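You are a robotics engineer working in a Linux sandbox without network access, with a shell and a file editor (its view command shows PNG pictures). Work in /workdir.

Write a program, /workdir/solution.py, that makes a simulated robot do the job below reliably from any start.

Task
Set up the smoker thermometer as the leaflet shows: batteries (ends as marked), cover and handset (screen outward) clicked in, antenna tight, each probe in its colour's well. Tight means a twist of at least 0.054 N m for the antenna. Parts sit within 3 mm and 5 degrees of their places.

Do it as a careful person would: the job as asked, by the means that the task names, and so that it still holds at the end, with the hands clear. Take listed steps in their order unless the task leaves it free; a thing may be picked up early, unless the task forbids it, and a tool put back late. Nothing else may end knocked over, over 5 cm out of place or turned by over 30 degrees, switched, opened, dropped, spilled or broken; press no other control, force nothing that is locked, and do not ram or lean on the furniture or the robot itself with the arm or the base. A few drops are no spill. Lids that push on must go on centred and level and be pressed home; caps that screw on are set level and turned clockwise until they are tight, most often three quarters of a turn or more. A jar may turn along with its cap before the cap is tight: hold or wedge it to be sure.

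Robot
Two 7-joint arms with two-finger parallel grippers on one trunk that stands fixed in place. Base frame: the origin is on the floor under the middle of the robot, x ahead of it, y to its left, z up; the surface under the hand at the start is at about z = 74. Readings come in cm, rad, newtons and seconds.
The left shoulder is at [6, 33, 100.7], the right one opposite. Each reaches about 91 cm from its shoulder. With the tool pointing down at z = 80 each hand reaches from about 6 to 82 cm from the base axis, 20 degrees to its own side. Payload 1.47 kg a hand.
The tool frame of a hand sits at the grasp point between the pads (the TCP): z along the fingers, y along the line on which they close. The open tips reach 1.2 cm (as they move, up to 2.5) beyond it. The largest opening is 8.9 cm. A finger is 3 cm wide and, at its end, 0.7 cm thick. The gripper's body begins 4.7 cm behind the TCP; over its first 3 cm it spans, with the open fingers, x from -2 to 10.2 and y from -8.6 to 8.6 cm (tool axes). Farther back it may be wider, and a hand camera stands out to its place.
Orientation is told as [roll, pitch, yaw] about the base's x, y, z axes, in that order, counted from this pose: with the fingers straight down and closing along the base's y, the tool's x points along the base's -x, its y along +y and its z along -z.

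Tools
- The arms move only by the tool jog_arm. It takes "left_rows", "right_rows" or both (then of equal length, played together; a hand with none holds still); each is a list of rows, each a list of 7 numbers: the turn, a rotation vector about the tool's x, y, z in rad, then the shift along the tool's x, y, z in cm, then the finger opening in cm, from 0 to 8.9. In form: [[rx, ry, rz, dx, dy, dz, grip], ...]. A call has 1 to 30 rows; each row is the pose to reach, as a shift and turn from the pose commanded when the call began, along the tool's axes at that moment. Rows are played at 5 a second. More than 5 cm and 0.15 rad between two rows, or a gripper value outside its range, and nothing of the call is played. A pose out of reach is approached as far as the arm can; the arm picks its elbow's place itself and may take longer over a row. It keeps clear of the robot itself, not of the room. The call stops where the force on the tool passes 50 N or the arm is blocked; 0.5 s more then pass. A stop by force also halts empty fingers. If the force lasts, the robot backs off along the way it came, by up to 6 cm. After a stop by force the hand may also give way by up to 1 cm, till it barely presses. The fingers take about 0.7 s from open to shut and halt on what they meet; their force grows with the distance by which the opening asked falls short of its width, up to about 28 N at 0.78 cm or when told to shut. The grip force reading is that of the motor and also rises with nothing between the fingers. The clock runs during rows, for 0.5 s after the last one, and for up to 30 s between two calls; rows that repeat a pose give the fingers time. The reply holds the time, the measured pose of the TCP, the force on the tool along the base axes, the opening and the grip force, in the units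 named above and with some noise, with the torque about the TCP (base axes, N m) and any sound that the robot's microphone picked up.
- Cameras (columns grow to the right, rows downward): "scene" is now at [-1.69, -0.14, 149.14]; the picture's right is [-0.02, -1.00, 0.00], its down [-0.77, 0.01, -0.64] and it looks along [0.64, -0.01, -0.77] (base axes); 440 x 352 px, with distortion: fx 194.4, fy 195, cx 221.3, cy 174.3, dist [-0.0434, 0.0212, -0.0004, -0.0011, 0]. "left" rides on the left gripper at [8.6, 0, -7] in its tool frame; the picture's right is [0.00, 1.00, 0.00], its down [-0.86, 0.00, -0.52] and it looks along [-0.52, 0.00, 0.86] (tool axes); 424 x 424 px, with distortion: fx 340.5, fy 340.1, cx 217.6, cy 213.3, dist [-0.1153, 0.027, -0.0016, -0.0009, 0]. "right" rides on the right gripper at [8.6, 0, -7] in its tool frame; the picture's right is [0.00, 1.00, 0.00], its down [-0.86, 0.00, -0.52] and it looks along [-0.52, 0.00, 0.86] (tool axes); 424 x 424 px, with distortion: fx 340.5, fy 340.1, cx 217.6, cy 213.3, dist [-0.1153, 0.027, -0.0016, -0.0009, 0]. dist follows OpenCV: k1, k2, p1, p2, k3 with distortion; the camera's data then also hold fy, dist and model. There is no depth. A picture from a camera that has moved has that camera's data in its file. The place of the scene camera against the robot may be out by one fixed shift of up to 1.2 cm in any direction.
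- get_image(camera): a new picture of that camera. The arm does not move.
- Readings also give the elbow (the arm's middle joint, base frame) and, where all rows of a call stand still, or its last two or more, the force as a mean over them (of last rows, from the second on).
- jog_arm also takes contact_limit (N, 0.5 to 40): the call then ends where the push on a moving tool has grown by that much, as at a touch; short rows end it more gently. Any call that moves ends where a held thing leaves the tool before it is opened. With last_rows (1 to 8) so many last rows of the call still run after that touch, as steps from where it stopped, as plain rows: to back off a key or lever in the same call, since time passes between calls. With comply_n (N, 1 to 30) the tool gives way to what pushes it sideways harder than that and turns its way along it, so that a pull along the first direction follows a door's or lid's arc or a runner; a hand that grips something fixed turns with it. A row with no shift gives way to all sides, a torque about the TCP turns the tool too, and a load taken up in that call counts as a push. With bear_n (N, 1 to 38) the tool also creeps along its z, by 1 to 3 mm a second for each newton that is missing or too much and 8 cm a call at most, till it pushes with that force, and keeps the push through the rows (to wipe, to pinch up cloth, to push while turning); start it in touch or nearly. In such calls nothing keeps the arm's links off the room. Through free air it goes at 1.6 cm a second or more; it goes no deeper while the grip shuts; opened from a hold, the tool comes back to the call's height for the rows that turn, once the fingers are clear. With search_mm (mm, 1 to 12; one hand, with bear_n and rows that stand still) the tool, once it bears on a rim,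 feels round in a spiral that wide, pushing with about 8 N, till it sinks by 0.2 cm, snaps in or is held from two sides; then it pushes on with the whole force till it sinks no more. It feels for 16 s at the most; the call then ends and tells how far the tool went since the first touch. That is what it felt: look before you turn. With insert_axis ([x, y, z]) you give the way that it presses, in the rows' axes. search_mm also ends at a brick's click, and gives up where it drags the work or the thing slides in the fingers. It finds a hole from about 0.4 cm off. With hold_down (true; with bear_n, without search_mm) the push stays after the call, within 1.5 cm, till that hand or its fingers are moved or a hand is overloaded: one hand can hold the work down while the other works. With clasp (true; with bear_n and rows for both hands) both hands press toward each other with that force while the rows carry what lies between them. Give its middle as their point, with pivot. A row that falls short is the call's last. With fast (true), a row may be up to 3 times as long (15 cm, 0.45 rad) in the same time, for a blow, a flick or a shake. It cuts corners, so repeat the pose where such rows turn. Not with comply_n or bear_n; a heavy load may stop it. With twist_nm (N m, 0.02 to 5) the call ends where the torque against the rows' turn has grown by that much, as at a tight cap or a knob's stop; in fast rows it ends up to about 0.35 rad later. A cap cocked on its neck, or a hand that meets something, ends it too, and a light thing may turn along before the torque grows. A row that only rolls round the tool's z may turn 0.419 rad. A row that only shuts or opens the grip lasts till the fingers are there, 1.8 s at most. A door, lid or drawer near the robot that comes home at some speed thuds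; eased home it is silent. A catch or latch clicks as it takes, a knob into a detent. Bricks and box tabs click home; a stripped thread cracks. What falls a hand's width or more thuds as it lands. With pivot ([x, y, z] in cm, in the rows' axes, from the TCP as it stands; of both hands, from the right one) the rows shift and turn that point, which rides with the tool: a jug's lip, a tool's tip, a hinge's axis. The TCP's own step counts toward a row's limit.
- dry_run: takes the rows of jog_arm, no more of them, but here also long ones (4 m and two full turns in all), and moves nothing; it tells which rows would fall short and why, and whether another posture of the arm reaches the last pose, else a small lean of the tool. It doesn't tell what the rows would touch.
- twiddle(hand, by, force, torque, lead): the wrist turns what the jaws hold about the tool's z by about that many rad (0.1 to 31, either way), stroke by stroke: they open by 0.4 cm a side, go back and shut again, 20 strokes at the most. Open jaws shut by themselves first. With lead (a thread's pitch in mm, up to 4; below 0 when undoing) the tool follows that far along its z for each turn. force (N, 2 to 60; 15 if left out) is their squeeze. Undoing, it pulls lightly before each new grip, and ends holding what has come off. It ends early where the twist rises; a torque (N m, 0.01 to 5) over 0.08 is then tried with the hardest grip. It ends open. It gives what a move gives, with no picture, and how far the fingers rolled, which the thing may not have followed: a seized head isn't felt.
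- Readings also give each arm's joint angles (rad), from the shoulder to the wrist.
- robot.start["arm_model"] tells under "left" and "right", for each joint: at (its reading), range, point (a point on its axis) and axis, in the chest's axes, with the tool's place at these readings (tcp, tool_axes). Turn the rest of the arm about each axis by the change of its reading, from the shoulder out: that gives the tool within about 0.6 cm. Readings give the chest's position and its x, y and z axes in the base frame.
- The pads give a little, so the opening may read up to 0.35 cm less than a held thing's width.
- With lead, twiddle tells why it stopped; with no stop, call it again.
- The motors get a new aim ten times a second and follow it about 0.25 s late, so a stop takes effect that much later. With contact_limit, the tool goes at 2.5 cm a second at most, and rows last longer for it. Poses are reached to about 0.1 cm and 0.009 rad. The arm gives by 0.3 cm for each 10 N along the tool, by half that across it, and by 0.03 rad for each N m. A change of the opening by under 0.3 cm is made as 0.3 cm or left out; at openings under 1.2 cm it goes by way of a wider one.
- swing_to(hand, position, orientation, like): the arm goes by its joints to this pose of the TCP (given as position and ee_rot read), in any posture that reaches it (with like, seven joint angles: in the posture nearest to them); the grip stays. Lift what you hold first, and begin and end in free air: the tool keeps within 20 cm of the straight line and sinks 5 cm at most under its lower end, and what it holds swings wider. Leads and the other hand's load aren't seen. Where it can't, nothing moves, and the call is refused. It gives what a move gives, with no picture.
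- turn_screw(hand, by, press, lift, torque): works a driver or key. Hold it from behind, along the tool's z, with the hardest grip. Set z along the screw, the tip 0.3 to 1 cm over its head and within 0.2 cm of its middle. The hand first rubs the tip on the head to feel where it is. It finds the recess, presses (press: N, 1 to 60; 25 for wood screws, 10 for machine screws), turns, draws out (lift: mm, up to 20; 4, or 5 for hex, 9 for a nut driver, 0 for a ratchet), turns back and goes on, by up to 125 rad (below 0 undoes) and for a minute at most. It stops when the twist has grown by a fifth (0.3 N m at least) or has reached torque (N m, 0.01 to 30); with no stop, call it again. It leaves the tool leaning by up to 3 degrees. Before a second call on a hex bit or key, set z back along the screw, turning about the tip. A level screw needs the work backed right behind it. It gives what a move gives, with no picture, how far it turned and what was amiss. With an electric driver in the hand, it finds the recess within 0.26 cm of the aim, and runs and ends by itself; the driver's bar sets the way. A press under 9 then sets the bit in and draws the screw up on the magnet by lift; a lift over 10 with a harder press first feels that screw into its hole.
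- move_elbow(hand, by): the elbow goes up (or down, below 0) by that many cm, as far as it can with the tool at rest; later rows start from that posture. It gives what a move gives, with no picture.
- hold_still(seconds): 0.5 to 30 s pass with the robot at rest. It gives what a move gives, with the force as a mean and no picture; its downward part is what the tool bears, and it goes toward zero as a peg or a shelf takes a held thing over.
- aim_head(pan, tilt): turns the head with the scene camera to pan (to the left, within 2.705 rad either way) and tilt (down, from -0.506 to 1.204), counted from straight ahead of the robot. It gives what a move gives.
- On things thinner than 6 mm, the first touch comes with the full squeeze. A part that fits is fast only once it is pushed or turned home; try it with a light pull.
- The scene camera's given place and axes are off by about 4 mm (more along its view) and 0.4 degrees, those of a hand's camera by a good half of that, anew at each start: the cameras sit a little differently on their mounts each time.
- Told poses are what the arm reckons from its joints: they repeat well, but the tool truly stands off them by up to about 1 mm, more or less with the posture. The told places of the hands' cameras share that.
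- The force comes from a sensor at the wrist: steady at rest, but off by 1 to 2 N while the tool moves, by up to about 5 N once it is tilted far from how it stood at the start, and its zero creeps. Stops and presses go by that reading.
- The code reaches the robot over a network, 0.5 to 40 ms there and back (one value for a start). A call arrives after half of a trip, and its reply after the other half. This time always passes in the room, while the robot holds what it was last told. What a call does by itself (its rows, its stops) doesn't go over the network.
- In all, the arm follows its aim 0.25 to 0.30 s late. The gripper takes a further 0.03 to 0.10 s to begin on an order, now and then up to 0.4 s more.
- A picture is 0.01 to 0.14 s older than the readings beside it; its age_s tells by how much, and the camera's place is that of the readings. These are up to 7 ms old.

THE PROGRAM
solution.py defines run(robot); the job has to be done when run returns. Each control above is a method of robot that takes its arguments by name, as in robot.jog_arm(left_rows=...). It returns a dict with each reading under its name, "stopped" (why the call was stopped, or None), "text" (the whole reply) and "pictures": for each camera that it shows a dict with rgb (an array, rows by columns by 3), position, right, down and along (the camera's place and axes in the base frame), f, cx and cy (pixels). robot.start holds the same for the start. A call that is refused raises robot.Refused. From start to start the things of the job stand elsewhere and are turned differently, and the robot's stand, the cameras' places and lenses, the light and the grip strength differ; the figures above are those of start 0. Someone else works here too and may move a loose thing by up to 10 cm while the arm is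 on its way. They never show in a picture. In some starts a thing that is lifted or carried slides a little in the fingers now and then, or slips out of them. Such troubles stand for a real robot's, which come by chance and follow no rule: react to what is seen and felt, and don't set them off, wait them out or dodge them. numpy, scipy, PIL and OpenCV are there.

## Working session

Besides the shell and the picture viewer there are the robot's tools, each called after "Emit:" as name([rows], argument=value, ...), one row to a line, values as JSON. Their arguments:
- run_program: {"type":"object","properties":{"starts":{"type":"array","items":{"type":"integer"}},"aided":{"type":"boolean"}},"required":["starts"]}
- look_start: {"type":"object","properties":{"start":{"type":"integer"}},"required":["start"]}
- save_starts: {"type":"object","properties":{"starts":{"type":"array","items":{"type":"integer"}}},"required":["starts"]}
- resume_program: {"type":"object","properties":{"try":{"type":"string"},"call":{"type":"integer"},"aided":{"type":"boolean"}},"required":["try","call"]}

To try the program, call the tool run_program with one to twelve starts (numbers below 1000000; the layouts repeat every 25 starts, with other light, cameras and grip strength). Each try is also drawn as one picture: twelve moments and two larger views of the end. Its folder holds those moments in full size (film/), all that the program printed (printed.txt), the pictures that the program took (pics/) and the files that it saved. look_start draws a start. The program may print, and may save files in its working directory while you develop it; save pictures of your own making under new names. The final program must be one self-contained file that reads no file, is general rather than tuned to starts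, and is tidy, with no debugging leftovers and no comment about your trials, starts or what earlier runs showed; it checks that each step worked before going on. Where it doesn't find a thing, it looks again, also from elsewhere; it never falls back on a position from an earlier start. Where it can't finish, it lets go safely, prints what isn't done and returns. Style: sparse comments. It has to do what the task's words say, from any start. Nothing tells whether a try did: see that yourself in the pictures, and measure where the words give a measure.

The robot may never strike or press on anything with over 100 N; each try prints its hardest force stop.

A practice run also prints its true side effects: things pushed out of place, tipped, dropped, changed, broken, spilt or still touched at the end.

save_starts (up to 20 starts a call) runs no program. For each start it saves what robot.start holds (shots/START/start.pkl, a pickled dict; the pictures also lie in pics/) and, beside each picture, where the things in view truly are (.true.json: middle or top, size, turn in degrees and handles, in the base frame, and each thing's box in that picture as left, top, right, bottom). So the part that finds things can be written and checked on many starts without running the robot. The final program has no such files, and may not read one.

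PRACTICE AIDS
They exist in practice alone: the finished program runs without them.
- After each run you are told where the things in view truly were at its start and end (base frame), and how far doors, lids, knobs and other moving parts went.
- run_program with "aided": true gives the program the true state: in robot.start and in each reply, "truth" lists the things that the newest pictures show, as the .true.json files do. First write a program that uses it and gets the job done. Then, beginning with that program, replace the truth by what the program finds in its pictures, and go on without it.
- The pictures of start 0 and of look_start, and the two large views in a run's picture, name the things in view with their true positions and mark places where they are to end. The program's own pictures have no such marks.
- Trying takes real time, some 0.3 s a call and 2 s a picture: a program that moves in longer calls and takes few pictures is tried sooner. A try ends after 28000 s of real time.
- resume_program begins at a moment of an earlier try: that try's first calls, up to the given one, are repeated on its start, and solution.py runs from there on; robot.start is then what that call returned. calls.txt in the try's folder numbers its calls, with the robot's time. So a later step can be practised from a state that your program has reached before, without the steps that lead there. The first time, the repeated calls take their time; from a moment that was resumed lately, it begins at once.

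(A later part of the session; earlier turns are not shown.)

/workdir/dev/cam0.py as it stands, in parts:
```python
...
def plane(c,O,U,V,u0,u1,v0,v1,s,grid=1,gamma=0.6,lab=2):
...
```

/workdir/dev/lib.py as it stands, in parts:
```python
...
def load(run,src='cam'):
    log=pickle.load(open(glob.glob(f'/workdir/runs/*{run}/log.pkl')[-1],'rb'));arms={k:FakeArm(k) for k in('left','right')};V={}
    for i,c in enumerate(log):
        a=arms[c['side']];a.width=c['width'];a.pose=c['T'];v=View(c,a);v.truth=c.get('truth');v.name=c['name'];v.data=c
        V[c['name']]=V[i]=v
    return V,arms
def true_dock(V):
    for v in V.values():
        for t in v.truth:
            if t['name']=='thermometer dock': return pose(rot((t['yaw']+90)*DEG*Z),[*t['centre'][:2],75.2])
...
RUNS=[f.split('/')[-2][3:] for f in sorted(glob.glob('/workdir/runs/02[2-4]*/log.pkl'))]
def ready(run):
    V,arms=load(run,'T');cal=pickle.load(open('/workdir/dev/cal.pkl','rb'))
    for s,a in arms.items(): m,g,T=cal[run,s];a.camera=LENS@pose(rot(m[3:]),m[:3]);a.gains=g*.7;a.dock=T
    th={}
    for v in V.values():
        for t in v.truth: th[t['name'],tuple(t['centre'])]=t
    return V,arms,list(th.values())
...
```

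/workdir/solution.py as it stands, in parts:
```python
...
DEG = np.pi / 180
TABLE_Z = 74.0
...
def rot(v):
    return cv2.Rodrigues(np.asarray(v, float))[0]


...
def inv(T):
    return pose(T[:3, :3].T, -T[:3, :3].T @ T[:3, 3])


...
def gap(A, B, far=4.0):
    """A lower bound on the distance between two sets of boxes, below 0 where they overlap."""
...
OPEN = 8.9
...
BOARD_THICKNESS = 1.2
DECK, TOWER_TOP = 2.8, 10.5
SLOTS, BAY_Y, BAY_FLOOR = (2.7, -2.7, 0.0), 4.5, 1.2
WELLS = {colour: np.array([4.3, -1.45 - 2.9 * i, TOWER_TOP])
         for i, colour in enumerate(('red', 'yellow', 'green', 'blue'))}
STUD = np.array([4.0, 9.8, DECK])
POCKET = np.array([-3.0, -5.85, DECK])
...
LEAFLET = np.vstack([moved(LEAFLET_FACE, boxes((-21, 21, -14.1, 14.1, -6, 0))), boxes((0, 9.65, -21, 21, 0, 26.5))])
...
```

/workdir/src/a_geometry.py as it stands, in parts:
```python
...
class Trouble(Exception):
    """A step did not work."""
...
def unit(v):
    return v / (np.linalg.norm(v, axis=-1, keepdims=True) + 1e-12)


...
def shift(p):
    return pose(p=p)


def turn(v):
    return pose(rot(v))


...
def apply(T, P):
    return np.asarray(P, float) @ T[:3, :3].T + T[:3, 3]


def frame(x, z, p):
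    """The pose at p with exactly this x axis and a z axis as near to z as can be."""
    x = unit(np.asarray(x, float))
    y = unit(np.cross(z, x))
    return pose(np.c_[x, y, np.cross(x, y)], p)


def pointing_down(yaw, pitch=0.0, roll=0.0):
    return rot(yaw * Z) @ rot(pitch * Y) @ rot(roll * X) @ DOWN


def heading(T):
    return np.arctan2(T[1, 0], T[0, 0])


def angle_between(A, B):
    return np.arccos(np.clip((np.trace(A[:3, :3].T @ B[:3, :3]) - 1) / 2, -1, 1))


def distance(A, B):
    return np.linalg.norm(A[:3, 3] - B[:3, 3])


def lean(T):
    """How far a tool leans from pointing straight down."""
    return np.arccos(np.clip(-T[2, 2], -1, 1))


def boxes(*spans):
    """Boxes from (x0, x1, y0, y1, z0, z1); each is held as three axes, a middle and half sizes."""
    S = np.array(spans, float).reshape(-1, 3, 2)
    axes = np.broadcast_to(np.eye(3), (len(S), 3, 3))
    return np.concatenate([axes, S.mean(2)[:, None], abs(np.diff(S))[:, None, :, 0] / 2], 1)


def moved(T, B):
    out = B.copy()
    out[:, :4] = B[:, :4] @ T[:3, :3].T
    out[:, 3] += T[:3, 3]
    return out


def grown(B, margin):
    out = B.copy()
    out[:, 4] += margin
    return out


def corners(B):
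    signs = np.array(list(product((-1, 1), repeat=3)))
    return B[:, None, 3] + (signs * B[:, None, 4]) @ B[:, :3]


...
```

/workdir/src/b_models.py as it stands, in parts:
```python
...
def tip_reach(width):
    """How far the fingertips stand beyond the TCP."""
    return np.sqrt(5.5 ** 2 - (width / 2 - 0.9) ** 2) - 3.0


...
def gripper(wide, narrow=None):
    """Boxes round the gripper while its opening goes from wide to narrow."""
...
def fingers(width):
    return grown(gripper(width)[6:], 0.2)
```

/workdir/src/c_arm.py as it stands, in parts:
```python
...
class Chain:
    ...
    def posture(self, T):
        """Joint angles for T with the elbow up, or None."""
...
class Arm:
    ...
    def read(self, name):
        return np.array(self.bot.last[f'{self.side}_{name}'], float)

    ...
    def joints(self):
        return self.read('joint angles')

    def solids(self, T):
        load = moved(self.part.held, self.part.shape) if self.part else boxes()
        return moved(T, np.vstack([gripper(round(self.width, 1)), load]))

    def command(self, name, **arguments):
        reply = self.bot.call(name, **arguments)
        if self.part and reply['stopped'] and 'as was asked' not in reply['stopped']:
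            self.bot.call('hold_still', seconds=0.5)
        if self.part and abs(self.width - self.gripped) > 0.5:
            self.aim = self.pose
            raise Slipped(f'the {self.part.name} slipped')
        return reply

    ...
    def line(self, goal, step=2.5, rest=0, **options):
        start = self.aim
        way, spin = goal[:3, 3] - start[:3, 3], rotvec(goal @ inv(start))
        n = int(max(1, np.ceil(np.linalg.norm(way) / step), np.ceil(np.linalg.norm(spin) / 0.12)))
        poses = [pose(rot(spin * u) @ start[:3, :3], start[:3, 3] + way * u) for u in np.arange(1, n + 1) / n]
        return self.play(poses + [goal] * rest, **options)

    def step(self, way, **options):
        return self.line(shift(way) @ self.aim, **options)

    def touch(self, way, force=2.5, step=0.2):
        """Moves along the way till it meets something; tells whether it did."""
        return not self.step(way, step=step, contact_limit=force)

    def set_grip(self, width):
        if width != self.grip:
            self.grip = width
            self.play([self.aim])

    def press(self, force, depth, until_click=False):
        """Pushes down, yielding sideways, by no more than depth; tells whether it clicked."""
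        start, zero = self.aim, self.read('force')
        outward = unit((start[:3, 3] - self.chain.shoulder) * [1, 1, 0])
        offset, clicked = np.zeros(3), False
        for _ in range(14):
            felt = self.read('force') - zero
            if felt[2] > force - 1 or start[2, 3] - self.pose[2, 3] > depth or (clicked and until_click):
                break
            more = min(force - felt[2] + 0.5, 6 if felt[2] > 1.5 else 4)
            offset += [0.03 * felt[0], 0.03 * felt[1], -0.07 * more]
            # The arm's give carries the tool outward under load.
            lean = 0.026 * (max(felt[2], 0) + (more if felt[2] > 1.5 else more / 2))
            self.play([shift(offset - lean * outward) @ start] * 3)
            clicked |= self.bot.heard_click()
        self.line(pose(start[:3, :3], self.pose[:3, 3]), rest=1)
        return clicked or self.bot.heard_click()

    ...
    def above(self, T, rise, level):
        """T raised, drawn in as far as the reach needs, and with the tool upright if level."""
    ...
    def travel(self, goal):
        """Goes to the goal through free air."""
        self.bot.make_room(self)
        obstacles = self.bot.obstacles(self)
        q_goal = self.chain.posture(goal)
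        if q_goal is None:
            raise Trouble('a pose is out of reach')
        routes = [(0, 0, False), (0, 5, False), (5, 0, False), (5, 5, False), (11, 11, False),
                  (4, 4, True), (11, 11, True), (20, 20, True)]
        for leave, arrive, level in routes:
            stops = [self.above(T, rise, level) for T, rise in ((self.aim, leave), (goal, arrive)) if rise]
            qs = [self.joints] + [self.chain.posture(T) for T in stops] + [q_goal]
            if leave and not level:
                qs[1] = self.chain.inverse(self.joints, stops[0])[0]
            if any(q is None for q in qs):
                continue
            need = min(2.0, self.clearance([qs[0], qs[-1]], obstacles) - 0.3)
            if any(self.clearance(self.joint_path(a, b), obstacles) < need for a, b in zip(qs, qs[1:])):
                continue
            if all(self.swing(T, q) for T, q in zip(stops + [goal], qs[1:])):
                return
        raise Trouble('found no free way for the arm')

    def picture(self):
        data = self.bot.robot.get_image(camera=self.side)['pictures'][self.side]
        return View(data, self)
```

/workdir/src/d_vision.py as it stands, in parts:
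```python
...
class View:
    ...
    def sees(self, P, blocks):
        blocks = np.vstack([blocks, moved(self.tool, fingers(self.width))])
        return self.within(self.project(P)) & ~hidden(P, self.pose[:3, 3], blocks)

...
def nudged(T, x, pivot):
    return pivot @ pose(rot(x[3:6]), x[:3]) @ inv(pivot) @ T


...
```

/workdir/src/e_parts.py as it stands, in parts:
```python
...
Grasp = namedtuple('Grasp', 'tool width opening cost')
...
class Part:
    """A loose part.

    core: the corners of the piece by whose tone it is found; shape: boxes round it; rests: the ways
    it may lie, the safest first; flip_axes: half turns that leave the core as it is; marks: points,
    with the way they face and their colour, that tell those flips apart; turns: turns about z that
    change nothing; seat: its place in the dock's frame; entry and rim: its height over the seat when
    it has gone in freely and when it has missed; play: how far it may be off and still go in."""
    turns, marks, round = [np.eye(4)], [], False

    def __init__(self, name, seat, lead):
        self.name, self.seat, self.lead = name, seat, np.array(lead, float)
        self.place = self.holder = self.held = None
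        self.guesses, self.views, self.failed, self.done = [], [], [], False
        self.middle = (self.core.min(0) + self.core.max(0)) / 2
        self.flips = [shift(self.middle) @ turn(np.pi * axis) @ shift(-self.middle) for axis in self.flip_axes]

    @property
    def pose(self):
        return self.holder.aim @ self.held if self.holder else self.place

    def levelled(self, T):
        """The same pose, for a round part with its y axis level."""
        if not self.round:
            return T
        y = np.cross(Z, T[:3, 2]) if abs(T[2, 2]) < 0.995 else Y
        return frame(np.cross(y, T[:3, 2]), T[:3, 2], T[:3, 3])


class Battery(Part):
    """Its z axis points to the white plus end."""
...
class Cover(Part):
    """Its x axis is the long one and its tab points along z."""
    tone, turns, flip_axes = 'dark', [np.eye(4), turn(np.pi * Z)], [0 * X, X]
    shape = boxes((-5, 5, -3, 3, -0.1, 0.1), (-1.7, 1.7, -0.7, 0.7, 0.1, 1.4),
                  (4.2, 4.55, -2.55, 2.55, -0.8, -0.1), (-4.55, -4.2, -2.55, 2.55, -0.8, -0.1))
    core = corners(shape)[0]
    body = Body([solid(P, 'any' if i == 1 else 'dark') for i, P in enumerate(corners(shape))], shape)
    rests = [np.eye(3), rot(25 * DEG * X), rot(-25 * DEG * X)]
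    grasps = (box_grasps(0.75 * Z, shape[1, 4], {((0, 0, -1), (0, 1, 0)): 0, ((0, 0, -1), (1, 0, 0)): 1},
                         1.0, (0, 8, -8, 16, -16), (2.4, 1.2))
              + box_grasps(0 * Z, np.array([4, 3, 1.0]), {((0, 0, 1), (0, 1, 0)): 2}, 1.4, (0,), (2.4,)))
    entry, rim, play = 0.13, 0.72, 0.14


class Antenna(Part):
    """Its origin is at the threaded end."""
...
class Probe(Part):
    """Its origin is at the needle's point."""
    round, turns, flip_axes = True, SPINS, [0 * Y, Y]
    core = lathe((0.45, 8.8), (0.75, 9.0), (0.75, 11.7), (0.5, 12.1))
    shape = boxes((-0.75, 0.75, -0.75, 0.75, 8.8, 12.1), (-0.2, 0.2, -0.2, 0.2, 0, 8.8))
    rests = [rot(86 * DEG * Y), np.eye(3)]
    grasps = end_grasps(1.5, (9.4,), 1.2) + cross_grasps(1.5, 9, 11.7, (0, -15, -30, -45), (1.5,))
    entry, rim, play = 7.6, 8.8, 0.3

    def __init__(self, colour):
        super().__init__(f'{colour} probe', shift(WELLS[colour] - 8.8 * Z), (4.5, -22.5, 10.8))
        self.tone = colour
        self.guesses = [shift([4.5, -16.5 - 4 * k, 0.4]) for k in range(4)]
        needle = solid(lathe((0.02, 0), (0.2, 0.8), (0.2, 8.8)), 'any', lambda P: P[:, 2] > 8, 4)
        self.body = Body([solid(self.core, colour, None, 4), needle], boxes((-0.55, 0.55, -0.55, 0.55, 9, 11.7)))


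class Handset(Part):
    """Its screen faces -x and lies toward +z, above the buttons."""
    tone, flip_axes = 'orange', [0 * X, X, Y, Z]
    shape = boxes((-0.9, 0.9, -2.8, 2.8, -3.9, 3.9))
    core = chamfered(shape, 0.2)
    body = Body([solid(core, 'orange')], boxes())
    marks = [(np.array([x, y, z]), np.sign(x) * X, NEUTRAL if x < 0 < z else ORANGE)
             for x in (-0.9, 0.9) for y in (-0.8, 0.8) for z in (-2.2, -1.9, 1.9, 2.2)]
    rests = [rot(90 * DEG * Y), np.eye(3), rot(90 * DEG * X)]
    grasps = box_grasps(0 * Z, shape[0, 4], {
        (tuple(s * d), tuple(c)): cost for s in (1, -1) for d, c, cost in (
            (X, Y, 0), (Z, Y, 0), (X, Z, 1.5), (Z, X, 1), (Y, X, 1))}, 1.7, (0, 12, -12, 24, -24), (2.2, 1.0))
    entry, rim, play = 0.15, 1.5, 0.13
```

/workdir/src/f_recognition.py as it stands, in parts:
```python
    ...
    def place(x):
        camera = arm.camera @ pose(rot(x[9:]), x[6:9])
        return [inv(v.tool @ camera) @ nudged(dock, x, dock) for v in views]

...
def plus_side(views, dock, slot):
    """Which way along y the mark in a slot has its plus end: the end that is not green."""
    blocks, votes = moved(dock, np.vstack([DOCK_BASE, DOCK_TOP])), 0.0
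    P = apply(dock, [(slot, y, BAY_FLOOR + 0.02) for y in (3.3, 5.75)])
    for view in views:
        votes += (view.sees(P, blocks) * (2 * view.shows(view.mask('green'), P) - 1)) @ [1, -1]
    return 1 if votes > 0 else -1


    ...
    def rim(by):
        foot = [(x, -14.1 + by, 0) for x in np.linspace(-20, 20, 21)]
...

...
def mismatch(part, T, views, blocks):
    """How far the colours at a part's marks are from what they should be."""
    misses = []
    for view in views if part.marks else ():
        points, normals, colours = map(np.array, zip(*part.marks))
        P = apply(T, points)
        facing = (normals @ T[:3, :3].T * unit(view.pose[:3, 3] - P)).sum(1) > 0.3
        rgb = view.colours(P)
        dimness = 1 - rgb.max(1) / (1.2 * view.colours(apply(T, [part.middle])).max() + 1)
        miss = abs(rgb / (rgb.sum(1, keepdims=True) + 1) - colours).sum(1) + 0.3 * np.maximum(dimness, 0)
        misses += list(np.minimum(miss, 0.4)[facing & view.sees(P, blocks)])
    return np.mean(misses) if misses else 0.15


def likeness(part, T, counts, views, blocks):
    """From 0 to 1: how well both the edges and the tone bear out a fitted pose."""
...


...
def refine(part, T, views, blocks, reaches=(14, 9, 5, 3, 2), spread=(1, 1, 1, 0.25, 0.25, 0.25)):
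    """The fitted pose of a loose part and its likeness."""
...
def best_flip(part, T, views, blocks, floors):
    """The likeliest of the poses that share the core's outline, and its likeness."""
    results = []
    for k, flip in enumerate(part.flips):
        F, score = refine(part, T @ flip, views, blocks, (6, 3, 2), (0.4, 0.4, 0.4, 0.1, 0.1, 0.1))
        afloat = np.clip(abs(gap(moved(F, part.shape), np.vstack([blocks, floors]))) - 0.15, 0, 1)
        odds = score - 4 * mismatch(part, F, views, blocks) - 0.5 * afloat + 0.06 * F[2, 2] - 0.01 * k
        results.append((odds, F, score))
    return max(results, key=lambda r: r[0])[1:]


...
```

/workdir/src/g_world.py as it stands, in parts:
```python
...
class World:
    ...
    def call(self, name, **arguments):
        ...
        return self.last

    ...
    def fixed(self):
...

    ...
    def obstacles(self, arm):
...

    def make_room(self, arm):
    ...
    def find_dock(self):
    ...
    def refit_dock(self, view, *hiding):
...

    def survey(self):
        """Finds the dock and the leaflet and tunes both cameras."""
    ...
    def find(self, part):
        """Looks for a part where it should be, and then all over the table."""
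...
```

```bash
cd /workdir && python - <<'E'
p='src/f_recognition.py';s=open(p).read()
s=s.replace("""        odds = score - 4 * mismatch(part, F, views, blocks) - 0.5 * afloat + 0.06 * F[2, 2] - 0.01 * k
        results.append((odds, F, score))
""","""        doubt = 4 * mismatch(part, F, views, blocks) if part.marks else 0.5 * afloat
        results.append((score - doubt + 0.06 * F[2, 2] - 0.01 * k, F, score))
""").replace("for view in views if part.marks else ():","for view in views:")
s+='''

def held_pose(part, view, blocks):
    """A held part's pose in the tool's frame. Flat pads let it move only in their own plane."""
    pads = view.tool @ shift(1.5 * Z)
    start, best = view.tool @ part.held, (0, None)
    for dx, dz, tilt in [(0, 0, 0)] + list(product((0, -0.9, 0.9), (0, 0.9), (0, -0.25, 0.25, -0.55, 0.55)))[1:]:
        T, counts = fit([view], part.body, nudged(start, np.array([dx, 0, dz, 0, tilt, 0]), pads),
                        (0.3, 0.05, 0.25, 0.006, 0.08, 0.01), blocks, (14, 9, 5, 3, 2, 2), pads)
        score = likeness(part, T, counts, [view], blocks) - 0.05 * (abs(dx) + abs(dz) + 2 * abs(tilt))
        best = max(best, (score, T), key=lambda b: b[0])
        if score > 0.7:
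            break
    if best[0] < 0.4:
        raise Trouble(f'the {part.name} lies oddly in the hand')
    return inv(view.tool) @ best[1]
'''
open(p,'w').write(s)

p='src/c_arm.py';s=open(p).read()
s=s.replace('''    def step(self, way''','''    def exactly(self, goal):
        """The aim that brings the tool to a near goal, given how far it stands off its present aim."""
        return goal @ inv(self.pose) @ self.aim

    def step(self, way''')
s=s.replace('''    def set_grip(''','''    def lower(self, depth):
        """Goes down, slowly at both ends, till it meets something; tells whether it did."""
        stages = [(1.4, 0.2), (depth - 2.6, 0.45), (1.2, 0.2)] if depth > 3.5 else [(depth, 0.2)]
        return any(self.touch(-way * Z, 2.5 if step < 0.3 else 3.5, step) for way, step in stages)

    def back_off(self, way=4.5):
        self.line(self.aim @ shift(-way * Z), step=1.2)

    def set_grip(''')
s=s.replace("offset, clicked = np.zeros(3), False","offset, clicks = np.zeros(3), self.bot.clicks")
s=s.replace("""            if felt[2] > force - 1 or start[2, 3] - self.pose[2, 3] > depth or (clicked and until_click):
""","""            if felt[2] > force - 1 or start[2, 3] - self.pose[2, 3] > depth or self.bot.clicks > clicks:
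""").replace("def press(self, force, depth, until_click=False)","def press(self, force, depth)")
s=s.replace("""            lean = 0.026""","""            creep = 0.026""").replace("offset - lean * outward","offset - creep * outward").replace("            clicked |= self.bot.heard_click()\n","").replace("return clicked or self.bot.heard_click()","return self.bot.clicks > clicks")
s=s.replace("Pushes down, yielding sideways, by no more than depth; tells whether it clicked.","Pushes down, yielding sideways, till a click, that force or that depth; tells whether it clicked.")
s=s.replace('''        """Goes to the goal through free air."""
        self.bot.make_room(self)
''','''        """Goes to the goal through free air."""
        self.bot.make_room(self)
        if distance(goal, self.aim) < 2.5 and angle_between(goal, self.aim) < 0.15:
            self.line(self.exactly(goal), step=0.8, rest=1)
            return
''')
open(p,'w').write(s)
p='src/e_parts.py';s=open(p).read()
s=s.replace("entry, rim, play = 7.6, 8.8, 0.3","entry, rim, play = 0.0, 8.8, 0.3")
s=s.replace("turns, marks, round = [np.eye(4)], [], False","turns, marks, round, large = [np.eye(4)], [], False, False")
s=s.replace("tone, turns, flip_axes = 'dark', [np","tone, large, turns, flip_axes = 'dark', True, [np").replace("tone, flip_axes = 'orange', [","tone, large, flip_axes = 'orange', True, [")
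open(p,'w').write(s)
E
cat > src/h_planning.py <<'E'


# ---------------------------------------------------------------- planning

Choice = namedtuple('Choice', 'cost arm grasp tool', defaults=(None, None, None))
NO_CHOICE = Choice(np.inf)
HANDOVER_COST, DETOUR_COST = 5, 14


def cheapest(choices):
    return min(choices, key=lambda c: c.cost, default=NO_CHOICE)


def raised(T, height):
    return shift(height * Z) @ T


class Planner(World):
    """Chooses arms, grasps and tool poses."""

    def best_tool(self, arm, grasp, tools, rise, around, bound=np.inf):
        """The cheapest of the tool poses at which the fingers can open and shut, and from which they can rise."""
        ranked = []
        for T in tools[tools[:, 2, 2] < -0.45]:
            slack = min(arm.chain.slack(T), arm.chain.slack(raised(T, rise)))
            if slack > 0.9:
                effort = angle_between(T, arm.aim) / 6 + distance(T, arm.aim) / 100
                ranked.append((lean(T) / 0.35 + 0.6 * max(0, 3.5 - slack) + effort, T))
        best, hand = Choice(bound), gripper(grasp.opening, grasp.width)
        for cost, T in sorted(ranked, key=lambda r: r[0]):
            if cost > best.cost:
                break
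            if gap(moved(T, hand), self.floors, 0.5) < 0.05:
                continue
            room = min(gap(moved(raised(T, h), hand), around, 2.5) for h in (0, rise / 2, rise))
            cost += 0.5 / (max(room, 0) + 0.15) + 30 * max(-room, 0)
            if room > -0.12 and cost < best.cost and self.can_take(arm, T):
                best = Choice(cost, arm, grasp, T)
        return best if best.arm else NO_CHOICE

    @staticmethod
    def can_take(arm, T):
        q = arm.chain.posture(T)
        return q is not None and abs(q[6]) < arm.chain.high[6] - 0.15

    def plan_seat(self, arm, part, grasp, bound=np.inf):
        """The tool pose at which a part, held with this grasp, has gone into its place."""
        tools = raised(self.dock @ part.seat, part.entry) @ np.array(part.turns) @ grasp.tool
        grasp = grasp._replace(opening=grasp.width + 0.5)
        return self.best_tool(arm, grasp, tools, max(part.rim - part.entry + 1.5, 4), self.solids(part), bound)

    def takers(self, arm, part):
        """The grasps with which an arm can seat a part, the cheapest first."""
        seats = [(grasp, self.plan_seat(arm, part, grasp)) for grasp in part.grasps if grasp.opening > grasp.width + 1.5]
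        return sorted((Choice(grasp.cost + seat.cost, arm, grasp) for grasp, seat in seats if seat.arm),
                      key=lambda c: c.cost)

    @staticmethod
    def fit_together(giving, taking):
        """Whether two hands can hold a part at once, and either can open."""
        between = inv(giving.tool) @ taking.tool
        return gap(gripper(round(min(giving.width + 1.4, OPEN), 1), giving.width),
                   moved(between, gripper(taking.opening, taking.width))) > 0.3

    def clear_height(self, part):
        """How far a part has to be lifted to come free."""
        around = self.solids(part)
        for height in np.arange(3, 14, 0.5):
            if gap(moved(raised(part.place, height), part.shape), around) > 1.4:
                return height
        return 3

    def plan_pick(self, part, arms=None):
        """The best way to pick a part up, with an eye to how it gets to its place."""
        around, rise = self.solids(part), self.clear_height(part)
        best, takers = NO_CHOICE, {}
        for grasp in sorted(part.grasps, key=lambda g: g.cost):
            tools = part.place @ np.array(part.turns) @ grasp.tool
            for arm in arms or self.arms:
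                pick = self.best_tool(arm, grasp, tools, rise, around, best.cost - grasp.cost - 0.2)
                if not pick.arm:
                    continue
                cost = grasp.cost + pick.cost + sum(2 for T in part.failed if np.allclose(T, pick.tool, atol=0.3))
                onward = min(self.plan_seat(arm, part, grasp, best.cost - cost).cost, DETOUR_COST)
                if part.large and onward > HANDOVER_COST and cost + HANDOVER_COST < best.cost:
                    other = self.other(arm)
                    if other not in takers:
                        takers[other] = self.takers(other, part)
                    taker = next((c for c in takers[other] if self.fit_together(grasp, c.grasp)), NO_CHOICE)
                    onward = min(onward, HANDOVER_COST + taker.cost / 2)
                best = cheapest([best, pick._replace(cost=cost + onward)])
        return best

    def plan_handover(self, giver, grasp):
        """The other arm's grasp and the giver's pose for passing a part over, or None."""
        taker = self.other(giver)
        toward = unit(taker.chain.shoulder - giver.chain.shoulder)
        for choice in self.takers(taker, giver.part):
            if not self.fit_together(grasp, choice.grasp):
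                continue
            a, b = grasp.tool[:3, 2], choice.grasp.tool[:3, 2]
            axes = frame(a - b, a + b + 1e-3 * grasp.tool[:3, 0], giver.part.middle)
            for tilt, x, z in product((0, 20, -20, 45, -45, 90, -90), (41, 36), (14, 20)):
                T = frame(toward, rot(tilt * DEG * Y) @ -Z, (x, 0, TABLE_Z + z)) @ inv(axes)
                ends = ((giver, T @ grasp.tool), (taker, T @ choice.grasp.tool))
                if all(gap(moved(tool, gripper(OPEN)), np.vstack([self.solids(), self.floors])) > 3
                       and self.can_take(arm, tool) and self.can_take(arm, tool @ shift(-7 * Z)) for arm, tool in ends):
                    return choice.grasp, T @ grasp.tool
        return None

    def plan_rest(self, arm, grasp):
        """The tool pose for laying the held part down in the open."""
        part, choices = arm.part, []
        around, grasp = self.solids(), grasp._replace(opening=min(grasp.width + 1.2, OPEN))
        flips = part.flips if part.marks else part.flips[:1]
        for rank, (rest, flip) in enumerate(product(part.rests, flips)):
            for (x, y), yaw in product(RESTING_PLACES, range(0, 360, 45)):
                T = pose(rot(yaw * DEG * Z) @ rest) @ flip
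                T = shift(apply(self.board, (x, y, -BOARD_THICKNESS)) - apply(T, part.middle) * [1, 1, 0]
                          - apply(T, corners(part.shape))[..., 2].min() * Z) @ T
                cost = abs(y) / 16 + rank + angle_between(T, self.dock @ part.seat) / 3
                if cost < cheapest(choices).cost and gap(moved(T, part.shape), around) > 3.5:
                    choice = self.best_tool(arm, grasp, T @ np.array(part.turns) @ grasp.tool, 4, around,
                                            cheapest(choices).cost - cost)
                    choices.append(choice._replace(cost=choice.cost + cost))
        return cheapest(choices)

    def plan_poke(self, part, point):
        """The tool pose that has the shut fingertips on the point."""
        tools = []
        for yaw, pitch in product(range(0, 360, 90), (0, 10, -10, 20, -20)):
            R = pointing_down(heading(self.dock) + yaw * DEG, pitch * DEG)
            tools.append(pose(R, point - R @ [-1.4 * np.sign(pitch) * np.sign(R[2, 0] * pitch), 0, tip_reach(0)]))
        shut = Grasp(None, 0.0, 0.0, 0)
        return cheapest(self.best_tool(arm, shut, np.array(tools), 3, self.solids(part)) for arm in self.arms)
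E
cat > src/i_job.py <<'E'


# ---------------------------------------------------------------- the job

HOPS = [[(0, 0), (1, 0), (-1, 0), (0, 1), (0, -1)],
        [(0, 0), (2, 0), (-2, 0), (1, 1), (-1, -1), (1, -1), (-1, 1)],
        [(0, 0), (3, 0), (-3, 0), (0, 2), (0, -2), (2, 1), (-2, -1), (2, -1), (-2, 1)]]
TIGHT_NM = 0.08


class Job(Planner):
    def present_grasp(self, arm):
        return Grasp(inv(arm.part.held), arm.gripped_width, arm.gripped_width, 0)

    def take(self, arm, part, grasp):
        """Shuts the fingers on a part and checks that they have it."""
        arm.set_grip(0.0)
        self.views = []
        if abs(arm.width - grasp.width + 0.05) > 0.3:
            arm.set_grip(grasp.opening)
            arm.back_off()
            raise Trouble(f'the fingers missed the {part.name}')
        if part.holder:
            part.holder.part = None
        arm.part, arm.gripped, arm.gripped_width = part, arm.width, grasp.width
        part.holder, part.held = arm, inv(grasp.tool)

    def let_go(self, arm, spare):
        part = arm.part
        part.place, part.views = part.levelled(arm.pose @ part.held), []
        part.holder = arm.part = None
        self.views = []
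        arm.set_grip(min(arm.gripped_width + spare, OPEN))
        arm.back_off()

    def hover(self, arm, tool):
        """Brings the hand to where its camera has a close view of what it is to grasp."""
        for back, level in ((6, 0), (4.5, 0), (3, 4), (3.5, 0)):
            T = arm.above(tool @ shift(-back * Z), level, False)
            if gap(arm.solids(T), self.obstacles(arm)) > 0.3 and arm.chain.posture(T) is not None:
                return arm.travel(T)
        raise Trouble('there is no room over the part')

    def confirm(self, part, view):
        """Checks in a close picture that a part still lies where it did, and refines its pose."""
        blocks = self.solids(part)
        T, score = refine(part, part.place, [view], blocks, (12, 8, 4, 2), (0.4, 0.4, 0.08, 0.05, 0.05, 0.1))
        shifted = np.linalg.norm(apply(T, part.middle) - apply(part.place, part.middle))
        if score < 0.45 or shifted > 0.45 or angle_between(T, part.place) > 0.12:
            part.lead, part.place, self.views = apply(inv(self.board), part.place[:3, 3]), None, []
            raise Trouble(f'the {part.name} is not where it was')
        views = part.views + [view]
        if len(views) > 1:
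            T = refine(part, T, views, blocks, (4, 3, 2), (0.3, 0.3, 0.3, 0.1, 0.1, 0.1))[0]
        if len(views) > 1 and part.marks:
            T = best_flip(part, T, views, blocks, self.floors)[0]
        part.place = T

    def pick(self, part):
        plan = self.plan_pick(part)
        for _ in range(3):
            if not plan.arm:
                raise Trouble(f'no way to grasp the {part.name}')
            arm, meant = plan.arm, plan.tool
            part.failed.append(meant)
            self.make_room(arm)
            if arm.grip > plan.grasp.opening:
                arm.set_grip(max(plan.grasp.opening, 3.0))
            self.hover(arm, meant)
            part.failed.pop()
            self.confirm(part, arm.picture())
            plan = self.plan_pick(part, [arm])
            if plan.arm and distance(plan.tool, meant) < 2.5 and angle_between(plan.tool, meant) < 0.45:
                break
        else:
            raise Trouble(f'no steady plan for the {part.name}')
        rise = self.clear_height(part)
        part.failed.append(plan.tool)
        arm.set_grip(plan.grasp.opening)
        arm.line(plan.tool @ shift(-4 * Z), step=1, rest=1)
        arm.line(arm.exactly(plan.tool @ shift(-1.2 * Z)), step=0.4, contact_limit=3)
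        arm.line(arm.exactly(plan.tool), step=0.2, contact_limit=3)
        if distance(arm.pose, plan.tool) > 0.3:
            arm.back_off()
            raise Trouble(f'the fingers met something on the way to the {part.name}')
        self.take(arm, part, plan.grasp)
        if arm.touch(rise * Z, 14, 0.5):
            self.let_go(arm, 0.6)
            raise Trouble(f'the {part.name} is caught')
        part.failed.pop()

    def lay_down(self, arm):
        plan = self.plan_rest(arm, self.present_grasp(arm))
        if not plan.arm:
            raise Trouble(f'no place to lay the {arm.part.name} down')
        arm.travel(raised(plan.tool, 3))
        arm.lower(3.4)
        self.let_go(arm, 1.2)

    def hand_over(self, giver):
        """Passes the part to the other hand; tells whether there was a way to."""
        part, taker = giver.part, self.other(giver)
        for _ in range(3):
            plan = self.plan_handover(giver, self.present_grasp(giver))
            if plan is None:
                return False
            grasp, shown = plan
            giver.travel(shown)
            own = giver.picture()
            part.held = held_pose(part, own, boxes())
            self.sharing = True
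            taker.set_grip(grasp.opening)
            taker.travel(giver.aim @ part.held @ grasp.tool @ shift(-7 * Z))
            view, blocks = taker.picture(), moved(giver.pose, fingers(giver.width))
            meant = giver.pose @ part.held
            T, score = refine(part, meant, [own, view], blocks, (12, 8, 4, 2), (0.3, 0.3, 0.3, 0.05, 0.05, 0.05))
            if part.marks:
                T = min((T @ flip for flip in part.flips), key=lambda F: mismatch(part, F, [own, view], blocks))
            part.held = inv(giver.pose) @ T
            if score > 0.45 and angle_between(T, meant) < 0.3 and self.fit_together(self.present_grasp(giver), grasp):
                break
            self.sharing = False
        else:
            return False
        tool = T @ grasp.tool
        taker.line(tool @ shift(-3 * Z), step=1, rest=1)
        if not taker.line(taker.exactly(tool), step=0.4, contact_limit=4):
            taker.back_off(7)
            raise Trouble(f'the hands could not meet at the {part.name}')
        self.take(taker, part, grasp)
        giver.set_grip(min(grasp.width + 1.4, giver.gripped_width + 1.4, OPEN))
        giver.back_off(8)
        self.sharing = False
        return True

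    def height(self, part):
        """How far a held part is above its seat."""
        return (part.holder.pose @ part.held)[2, 3] - (self.dock @ part.seat)[2, 3]

    def line_up(self, arm):
        """Holds the part just over its place, going by the camera; gives the tool's pose for the place."""
        part = arm.part
        plan = self.plan_seat(arm, part, self.present_grasp(arm))
        for _ in range(4):
            if not plan.arm:
                return None
            arm.travel(raised(plan.tool, part.rim - part.entry + 1.5))
            view, meant = arm.picture(), plan.tool
            self.refit_dock(view, moved(view.tool @ part.held, grown(part.shape, 0.5)))
            part.held = held_pose(part, view, self.solids())
            plan = self.plan_seat(arm, part, self.present_grasp(arm))
            if plan.arm and distance(plan.tool, meant) < 0.5 and angle_between(plan.tool, meant) < 0.06:
                break
        return plan.tool

    def insert(self, arm):
        """Lowers the part into its place, trying round about where it meets the rim."""
        part = arm.part
        inside = max((part.entry + part.rim) / 2, part.rim - 0.9)
        for hops in HOPS:
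            tool = self.line_up(arm)
            if tool is None:
                return False
            along = unit(np.cross(tool[:3, 1], Z))
            for a, b in hops:
                over = shift(1.2 * part.play * (a * along + b * np.cross(Z, along))) @ tool
                arm.line(raised(over, part.rim - part.entry + 0.5), step=0.6, rest=1)
                arm.line(arm.exactly(raised(over, part.rim - part.entry + 0.5)), rest=1)
                arm.lower(part.rim - part.entry + 0.9)
                if part.entry + 0.25 < self.height(part) < part.rim - 0.12:
                    arm.press(5, self.height(part) - part.entry)
                if self.height(part) < inside:
                    return True
                arm.step(0.6 * Z, step=0.4)
        raise Trouble(f'the {part.name} would not go in')

    def bring(self, part):
        """Gets a part from wherever it lies into its place, still held."""
        for _ in range(5):
            if not part.holder:
                if part.place is None or not part.views:
                    self.find(part)
                self.pick(part)
            if not self.insert(part.holder) and not (part.large and self.hand_over(part.holder)):
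                self.lay_down(part.holder)
            elif self.height(part) < part.rim and distance(part.pose, self.dock @ part.seat) < part.rim + 0.5:
                return part.holder
        raise Trouble(f'found no way to get the {part.name} to its place')

    def poke(self, part, force):
        """Presses a part home with the shut fingers."""
        seat = self.dock @ part.seat
        top = np.r_[seat[:2, 3], apply(seat, corners(part.shape))[..., 2].max()]
        plan = self.plan_poke(part, top + part.entry * Z)
        if not plan.arm:
            raise Trouble(f'no way to press on the {part.name}')
        arm = plan.arm
        if distance(arm.aim, plan.tool) > 6 or angle_between(arm.aim, plan.tool) > 0.4:
            arm.travel(raised(plan.tool, 3))
        arm.set_grip(0.0)
        arm.line(arm.exactly(raised(plan.tool, 1.2)), step=1, rest=1)
        arm.lower(1.6 + part.entry)
        proud = arm.pose[2, 3] - plan.tool[2, 3] + part.entry
        clicked = proud < part.entry + 0.4 and arm.press(force, proud + 0.3)
        proud = arm.pose[2, 3] - plan.tool[2, 3] + part.entry
        arm.step(4 * Z, step=1)
        if abs(proud) > (0.45 if clicked else 0.1):
            raise Trouble(f'the {part.name} did not click in')

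    def twist(self, arm):
        reply = self.call('hold_still', seconds=0.8)
        return np.array(reply[f'{arm.side}_torque']) @ arm.aim[:3, 2]

    def screw(self, part):
        """Turns the antenna down on its stud till it is tight."""
        part.place = raised(self.dock @ part.seat, part.entry)
        around, axial = self.solids(part), [g for g in part.grasps if g.tool[2, 2] < -0.999]
        plans = [self.best_tool(arm, g._replace(opening=2.2), part.place @ np.array(part.turns) @ g.tool, 3, around)
                 for arm in self.arms for g in axial]
        plan = cheapest(p._replace(cost=p.cost + p.grasp.cost) for p in plans if p.arm)
        if not plan.arm:
            raise Trouble('no way to turn the antenna')
        arm, before = plan.arm, self.dock
        arm.set_grip(3.0)
        self.hover(arm, plan.tool)
        self.refit_dock(arm.picture())
        tool = self.dock @ inv(before) @ plan.tool
        arm.line(tool @ shift(-4.5 * Z), step=1, rest=1)
        if not arm.line(arm.exactly(tool), step=0.4, contact_limit=3):
            arm.back_off()
            raise Trouble('the antenna does not stand on its stud')
        arm.line(arm.exactly(tool), rest=1)
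        tight = False
        for _ in range(3):
            reply = self.call('twiddle', hand=arm.side, by=31, force=15, torque=0.07, lead=1.1)
            arm.aim, arm.grip = arm.pose, arm.width
            if reply['stopped']:
                tight = self.tighten(arm)
            if tight:
                break
        arm.set_grip(2.6)
        arm.back_off(5.5)
        if not tight:
            raise Trouble('the antenna did not get tight')

    def tighten(self, arm):
        """Turns on with the hardest grip; tells whether the twist got to what is needed."""
        if arm.joints[6] > arm.chain.high[6] - 1.4 or arm.joints[6] < arm.chain.low[6] + 1.4:
            arm.line(arm.aim @ turn(-np.sign(arm.joints[6]) * 1.2 * Z))
        idle, twists = self.twist(arm), []
        arm.set_grip(0.0)
        while len(twists) < 10 and max(twists, default=0) < TIGHT_NM and abs(arm.width - 1.25) < 0.35:
            arm.line(arm.aim @ turn(0.1 * Z))
            twists.append(abs(self.twist(arm) - idle))
        arm.set_grip(2.2)
        return max(twists, default=0) >= TIGHT_NM or (len(twists) > 4 and np.mean(twists[-4:]) > 0.062)

    def near_seat(self, part):
        if part.place is None or part.holder:
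            return False
        seat = self.dock @ part.seat
        offset = apply(part.place, part.middle) - apply(seat, part.middle)
        skew = min(angle_between(part.place, seat @ t) for t in part.turns)
        return np.hypot(*offset[:2]) < 0.45 and abs(offset[2] - part.entry / 2) < part.entry / 2 + 0.35 and skew < 0.2

    def install(self, part):
        if not part.holder and not part.views:
            self.find(part)
        clicked = False
        if not self.near_seat(part):
            arm = self.bring(part)
            if part.large:
                clicked = arm.press(28, self.height(part) + 0.3) and self.height(part) < 0.4
            elif isinstance(part, Antenna):
                arm.press(5, 0.5)
            elif isinstance(part, Probe) and self.height(part) > 0.3:
                arm.press(6, self.height(part))
            self.let_go(arm, 0.5 if isinstance(part, Battery) else 1.0)
        if isinstance(part, Antenna):
            self.screw(part)
        elif isinstance(part, Probe):
            self.find(part)
            if not self.near_seat(part):
                raise Trouble(f'the {part.name} is not down in its well')
        elif not clicked:
            self.poke(part, 28 if part.large else 20)
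        part.place, part.done = self.dock @ part.seat, True
        self.bay_open &= not isinstance(part, Cover)
        self.views = []

    def recover(self, part, trouble):
        """Frees the hands and forgets what is no longer sure."""
        self.sharing, self.views, part.views = False, [], []
        arm = part.holder
        if arm and arm.width < 0.3:
            part.lead = apply(inv(self.board), part.pose[:3, 3]) * [1, 1, 0]
            part.place = part.holder = arm.part = None
            arm.set_grip(3.0)
        elif arm:
            arm.gripped = arm.width
            self.lay_down(arm)
        if isinstance(trouble, DockMoved):
            self.find_dock()

    def see_through(self, part):
        trouble = None
        for _ in range(8):
            try:
                if trouble:
                    self.recover(part, trouble)
                return self.install(part)
            except Lost:
                raise
            except Trouble as error:
                print(f'{error}; trying again')
                trouble = error
        raise trouble

    def list_parts(self):
        views = [v for v in self.views if np.linalg.norm(v.pose[:3, 3] - self.dock[:3, 3]) < 45]
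        batteries = [Battery('battery', frame(-Z, plus_side(views, self.dock, x) * Y, (x, BAY_Y, BAY_FLOOR + 0.7)),
                             (-3, 25, 0)) for x in SLOTS]
        cover = Cover('cover', shift([0, BAY_Y, DECK + 0.1]), (-3, 25, 0))
        antenna = Antenna('antenna', shift(STUD), (8.5, 17.5, 6))
        antenna.guesses = [shift([8.5, 17.5, 0])]
        probes = [Probe(colour) for colour in WELLS]
        handset = Handset('handset', shift(POCKET + 3.9 * Z), (-4, -23, 0))
        self.parts = [*batteries, cover, antenna, *probes, handset]
        for part in [*probes, handset, antenna, cover, *batteries]:
            self.find(part)

    def work(self):
        self.survey()
        self.list_parts()
        for part in self.parts:
            self.see_through(part)

    def finish(self):
        for arm in self.arms:
            try:
                if arm.part:
                    self.lay_down(arm)
                self.sharing = True
                arm.travel(arm.home)
            except Trouble as error:
                print(error)


def run(robot):
    job = Job(robot)
    try:
        job.work()
    except (Trouble, robot.Refused) as error:
        left = [part.name for part in job.parts if not part.done] or ['everything']
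        print(f'Stopped: {error}. Not done: {", ".join(left)}.')
    job.finish()
E
cat > dev/t12.py <<'E'
from lib import *
# offline planning on the true layouts
class Rb: pass
def world(run):
    V,arms,th=ready(run);r=Rb();r.start=pickle.load(open('/workdir/shots/%d/start.pkl'%(int(run[-3:])%25),'rb'));J=Job(r);J.dock=J.board=true_dock(V)
    for a in J.arms: a.aim=a.home
    lt=[t for t in th if 'leaflet' in t['name']][0];J.leaflet=moved(pose(rot((lt['yaw']+90)*DEG*Z),[*lt['centre'][:2],74]),LEAFLET)
    B=[];P={}
    for t in th:
        c=np.array(t['centre']);n=t['name'];Rz=rot(t['yaw']*DEG*Z)
        if n=='battery':
            p=Battery(n,frame(-Z,-Y,(SLOTS[len(B)],BAY_Y,1.9)),c);p.place=pose(Rz@rot(90*DEG*Y),c);B.append(p)
        elif n=='battery cover': p=Cover('cover',shift([0,BAY_Y,2.9]),c);p.place=pose(Rz@rot(90*DEG*Z),c-.3*Z)
        elif n=='antenna': p=Antenna(n,shift(STUD),c);p.place=shift(c-3.9*Z)
        elif n=='handset': p=Handset(n,shift(POCKET+3.9*Z),c);p.place=pose(Rz@rot(90*DEG*Z)@rot((-90 if t['tilt']>45 else 0)*DEG*Y),c)
        elif 'probe' in n: p=Probe(n.split()[0]);p.place=shift(c-6*Z)
        else: continue
        if n in('battery','battery cover','handset'):
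            vs=[v for k,v in V.items() if isinstance(k,str) and np.linalg.norm(v.pose[:3,3]-c)<45 and v.sees(c[None]+.9*Z,J.fixed()).all()];p.place=refine(p,p.place,vs,J.fixed())[0]
        P[p.name]=p
    J.parts=B+[P[n] for n in ['cover','antenna']+[c+' probe' for c in WELLS]+['handset']]
    return J
if __name__=='__main__':
  for run in RUNS:
    J=world(run);out=[];t0=time.time()
    for p in J.parts:
        c=J.plan_pick(p)
        if not c.arm: out.append(p.name[:3]+':NONE')
        else:
            s=J.plan_seat(c.arm,p,c.grasp);out.append('%s:%s%.0f/%d>%s'%(p.name[:3],c.arm.side[0],c.cost,lean(c.tool)/DEG+.5,'%d'%(lean(s.tool)/DEG+.5) if s.arm else 'X'))
        p.place=J.dock@p.seat
    print(run[-3:],' '.join(out),'%.0fs'%(time.time()-t0))
E
cd dev; python t12.py
```

```text
100 bat:l3/0>0 bat:l4/24>0 bat:l3/0>0 cov:l2/1>0 ant:l1/0>0 red:r3/0>0 yel:r2/0>0 gre:r2/0>0 blu:r2/0>0 han:r7/9>X 6s
102 bat:r5/21>0 bat:l3/0>0 bat:l10/18>21 cov:l4/8>8 ant:l3/8>8 red:r3/0>0 yel:r3/0>0 gre:r2/0>0 blu:r2/0>0 han:r9/0>X 6s
101 bat:l3/0>0 bat:l4/8>8 bat:NONE cov:l2/0>0 ant:l1/0>0 red:r2/0>0 yel:r2/0>0 gre:r2/0>0 blu:r2/0>0 han:r8/12>X 5s
103 bat:l3/1>0 bat:l3/1>0 bat:l4/7>8 cov:l2/1>0 ant:l1/0>0 red:r5/16>16 yel:r5/16>16 gre:r5/16>16 blu:r4/8>8 han:r7/0>X 6s
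104 bat:l3/0>0 bat:l4/0>0 bat:l18/11>X cov:l2/0>0 ant:l1/0>0 red:r5/16>16 yel:r5/8>8 gre:r4/8>8 blu:r3/0>0 han:r7/1>X 7s
105 bat:r6/10>0 bat:l4/0>0 bat:l6/7>8 cov:l3/8>0 ant:l3/8>8 red:r4/8>8 yel:r3/0>0 gre:r3/0>0 blu:r2/0>0 han:r10/1>X 7s
106 bat:l4/2>0 bat:l3/0>0 bat:l26/16>X cov:l4/1>8 ant:l2/0>0 red:r4/8>8 yel:r5/8>8 gre:r4/8>8 blu:r3/0>0 han:r9/0>X 4s
107 bat:l4/12>8 bat:l5/0>0 bat:l13/18>18 cov:l3/7>0 ant:l2/0>0 red:r4/8>8 yel:r5/8>8 gre:r4/8>8 blu:r3/0>0 han:r8/0>X 10s
108 bat:l4/1>0 bat:l5/0>0 bat:l6/20>0 cov:l2/0>0 ant:l1/0>0 red:r2/0>0 yel:r2/0>0 gre:r2/0>0 blu:r2/0>0 han:r7/13>X 10s
109 bat:l3/0>0 bat:l5/2>0 bat:l12/45>45 cov:l2/7>0 ant:l1/0>0 red:r3/0>0 yel:r2/0>0 gre:r2/0>0 blu:r2/0>0 han:r7/16>X 7s
110 bat:l4/1>0 bat:l3/0>0 bat:l5/8>8 cov:l3/6>0 ant:l1/0>0 red:r2/0>0 yel:r2/0>0 gre:r2/0>0 blu:r2/0>0 han:r8/1>X 7s
111 bat:l3/1>0 bat:l5/0>0 bat:l4/1>0 cov:l3/7>0 ant:l1/0>0 red:r4/8>8 yel:r3/0>0 gre:r3/0>0 blu:r2/0>0 han:l8/0>X 5s
112 bat:l3/1>0 bat:l3/1>0 bat:l8/18>18 cov:l3/16>0 ant:l1/0>0 red:r5/16>16 yel:r5/8>8 gre:r4/8>8 blu:r3/0>0 han:r7/1>X 7s
113 bat:l6/10>0 bat:r7/2>0 bat:l3/10>0 cov:l2/1>0 ant:l1/0>0 red:r4/8>8 yel:r3/0>0 gre:r3/0>0 blu:r2/0>0 han:r2/1>0 9s
114 bat:l12/31>30 bat:l4/2>0 bat:l7/20>0 cov:l3/8>0 ant:l3/8>8 red:r4/8>8 yel:r3/0>0 gre:r3/0>0 blu:r2/0>0 han:r10/13>X 6s
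115 bat:l8/29>30 bat:l3/0>0 bat:l24/8>X cov:l2/0>0 ant:l1/0>0 red:r3/0>0 yel:r2/0>0 gre:r2/0>0 blu:r2/0>0 han:NONE 7s
116 bat:l4/0>0 bat:l5/0>0 bat:l3/1>0 cov:l2/0>0 ant:l1/0>0 red:r4/8>8 yel:r3/0>0 gre:r3/0>0 blu:r2/0>0 han:r7/15>X 8s
117 bat:l3/1>0 bat:l3/1>0 bat:l6/20>0 cov:l2/0>0 ant:l1/0>0 red:r2/0>0 yel:r2/0>0 gre:r2/0>0 blu:r2/0>0 han:r8/0>X 5s
118 bat:l3/1>0 bat:l3/0>0 bat:l14/1>0 cov:l2/0>0 ant:l1/0>0 red:r5/16>16 yel:r5/8>8 gre:r4/8>8 blu:r3/0>0 han:r6/0>X 6s
119 bat:l5/0>0 bat:l5/1>0 bat:NONE cov:l2/0>0 ant:l2/0>0 red:r4/8>8 yel:r5/8>8 gre:r4/8>8 blu:r3/0>0 han:l8/1>X 6s
120 bat:l3/1>0 bat:l4/0>0 bat:l7/2>0 cov:l4/6>16 ant:l1/0>0 red:r6/24>24 yel:r6/24>24 gre:r6/16>16 blu:r5/16>16 han:r8/1>X 6s
121 bat:l3/0>0 bat:l5/0>0 bat:l10/30>30 cov:l2/8>0 ant:l1/0>0 red:r6/24>24 yel:r6/24>24 gre:r6/16>16 blu:r5/16>16 han:r7/14>X 8s
122 bat:l9/30>30 bat:l3/0>0 bat:l6/20>0 cov:l3/6>0 ant:l2/0>0 red:r2/0>0 yel:r2/0>0 gre:r2/0>0 blu:r2/0>0 han:r7/1>X 8s
123 bat:l4/2>0 bat:l4/2>0 bat:l4/1>0 cov:l3/8>0 ant:l1/0>0 red:r2/0>0 yel:r2/0>0 gre:r2/0>0 blu:r2/0>0 han:r8/2>X 6s
124 bat:l3/0>0 bat:l5/1>0 bat:l4/1>0 cov:l2/0>0 ant:l1/0>0 red:r5/16>16 yel:r5/8>8 gre:r4/8>8 blu:r3/0>0 han:r7/11>X 9s
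```

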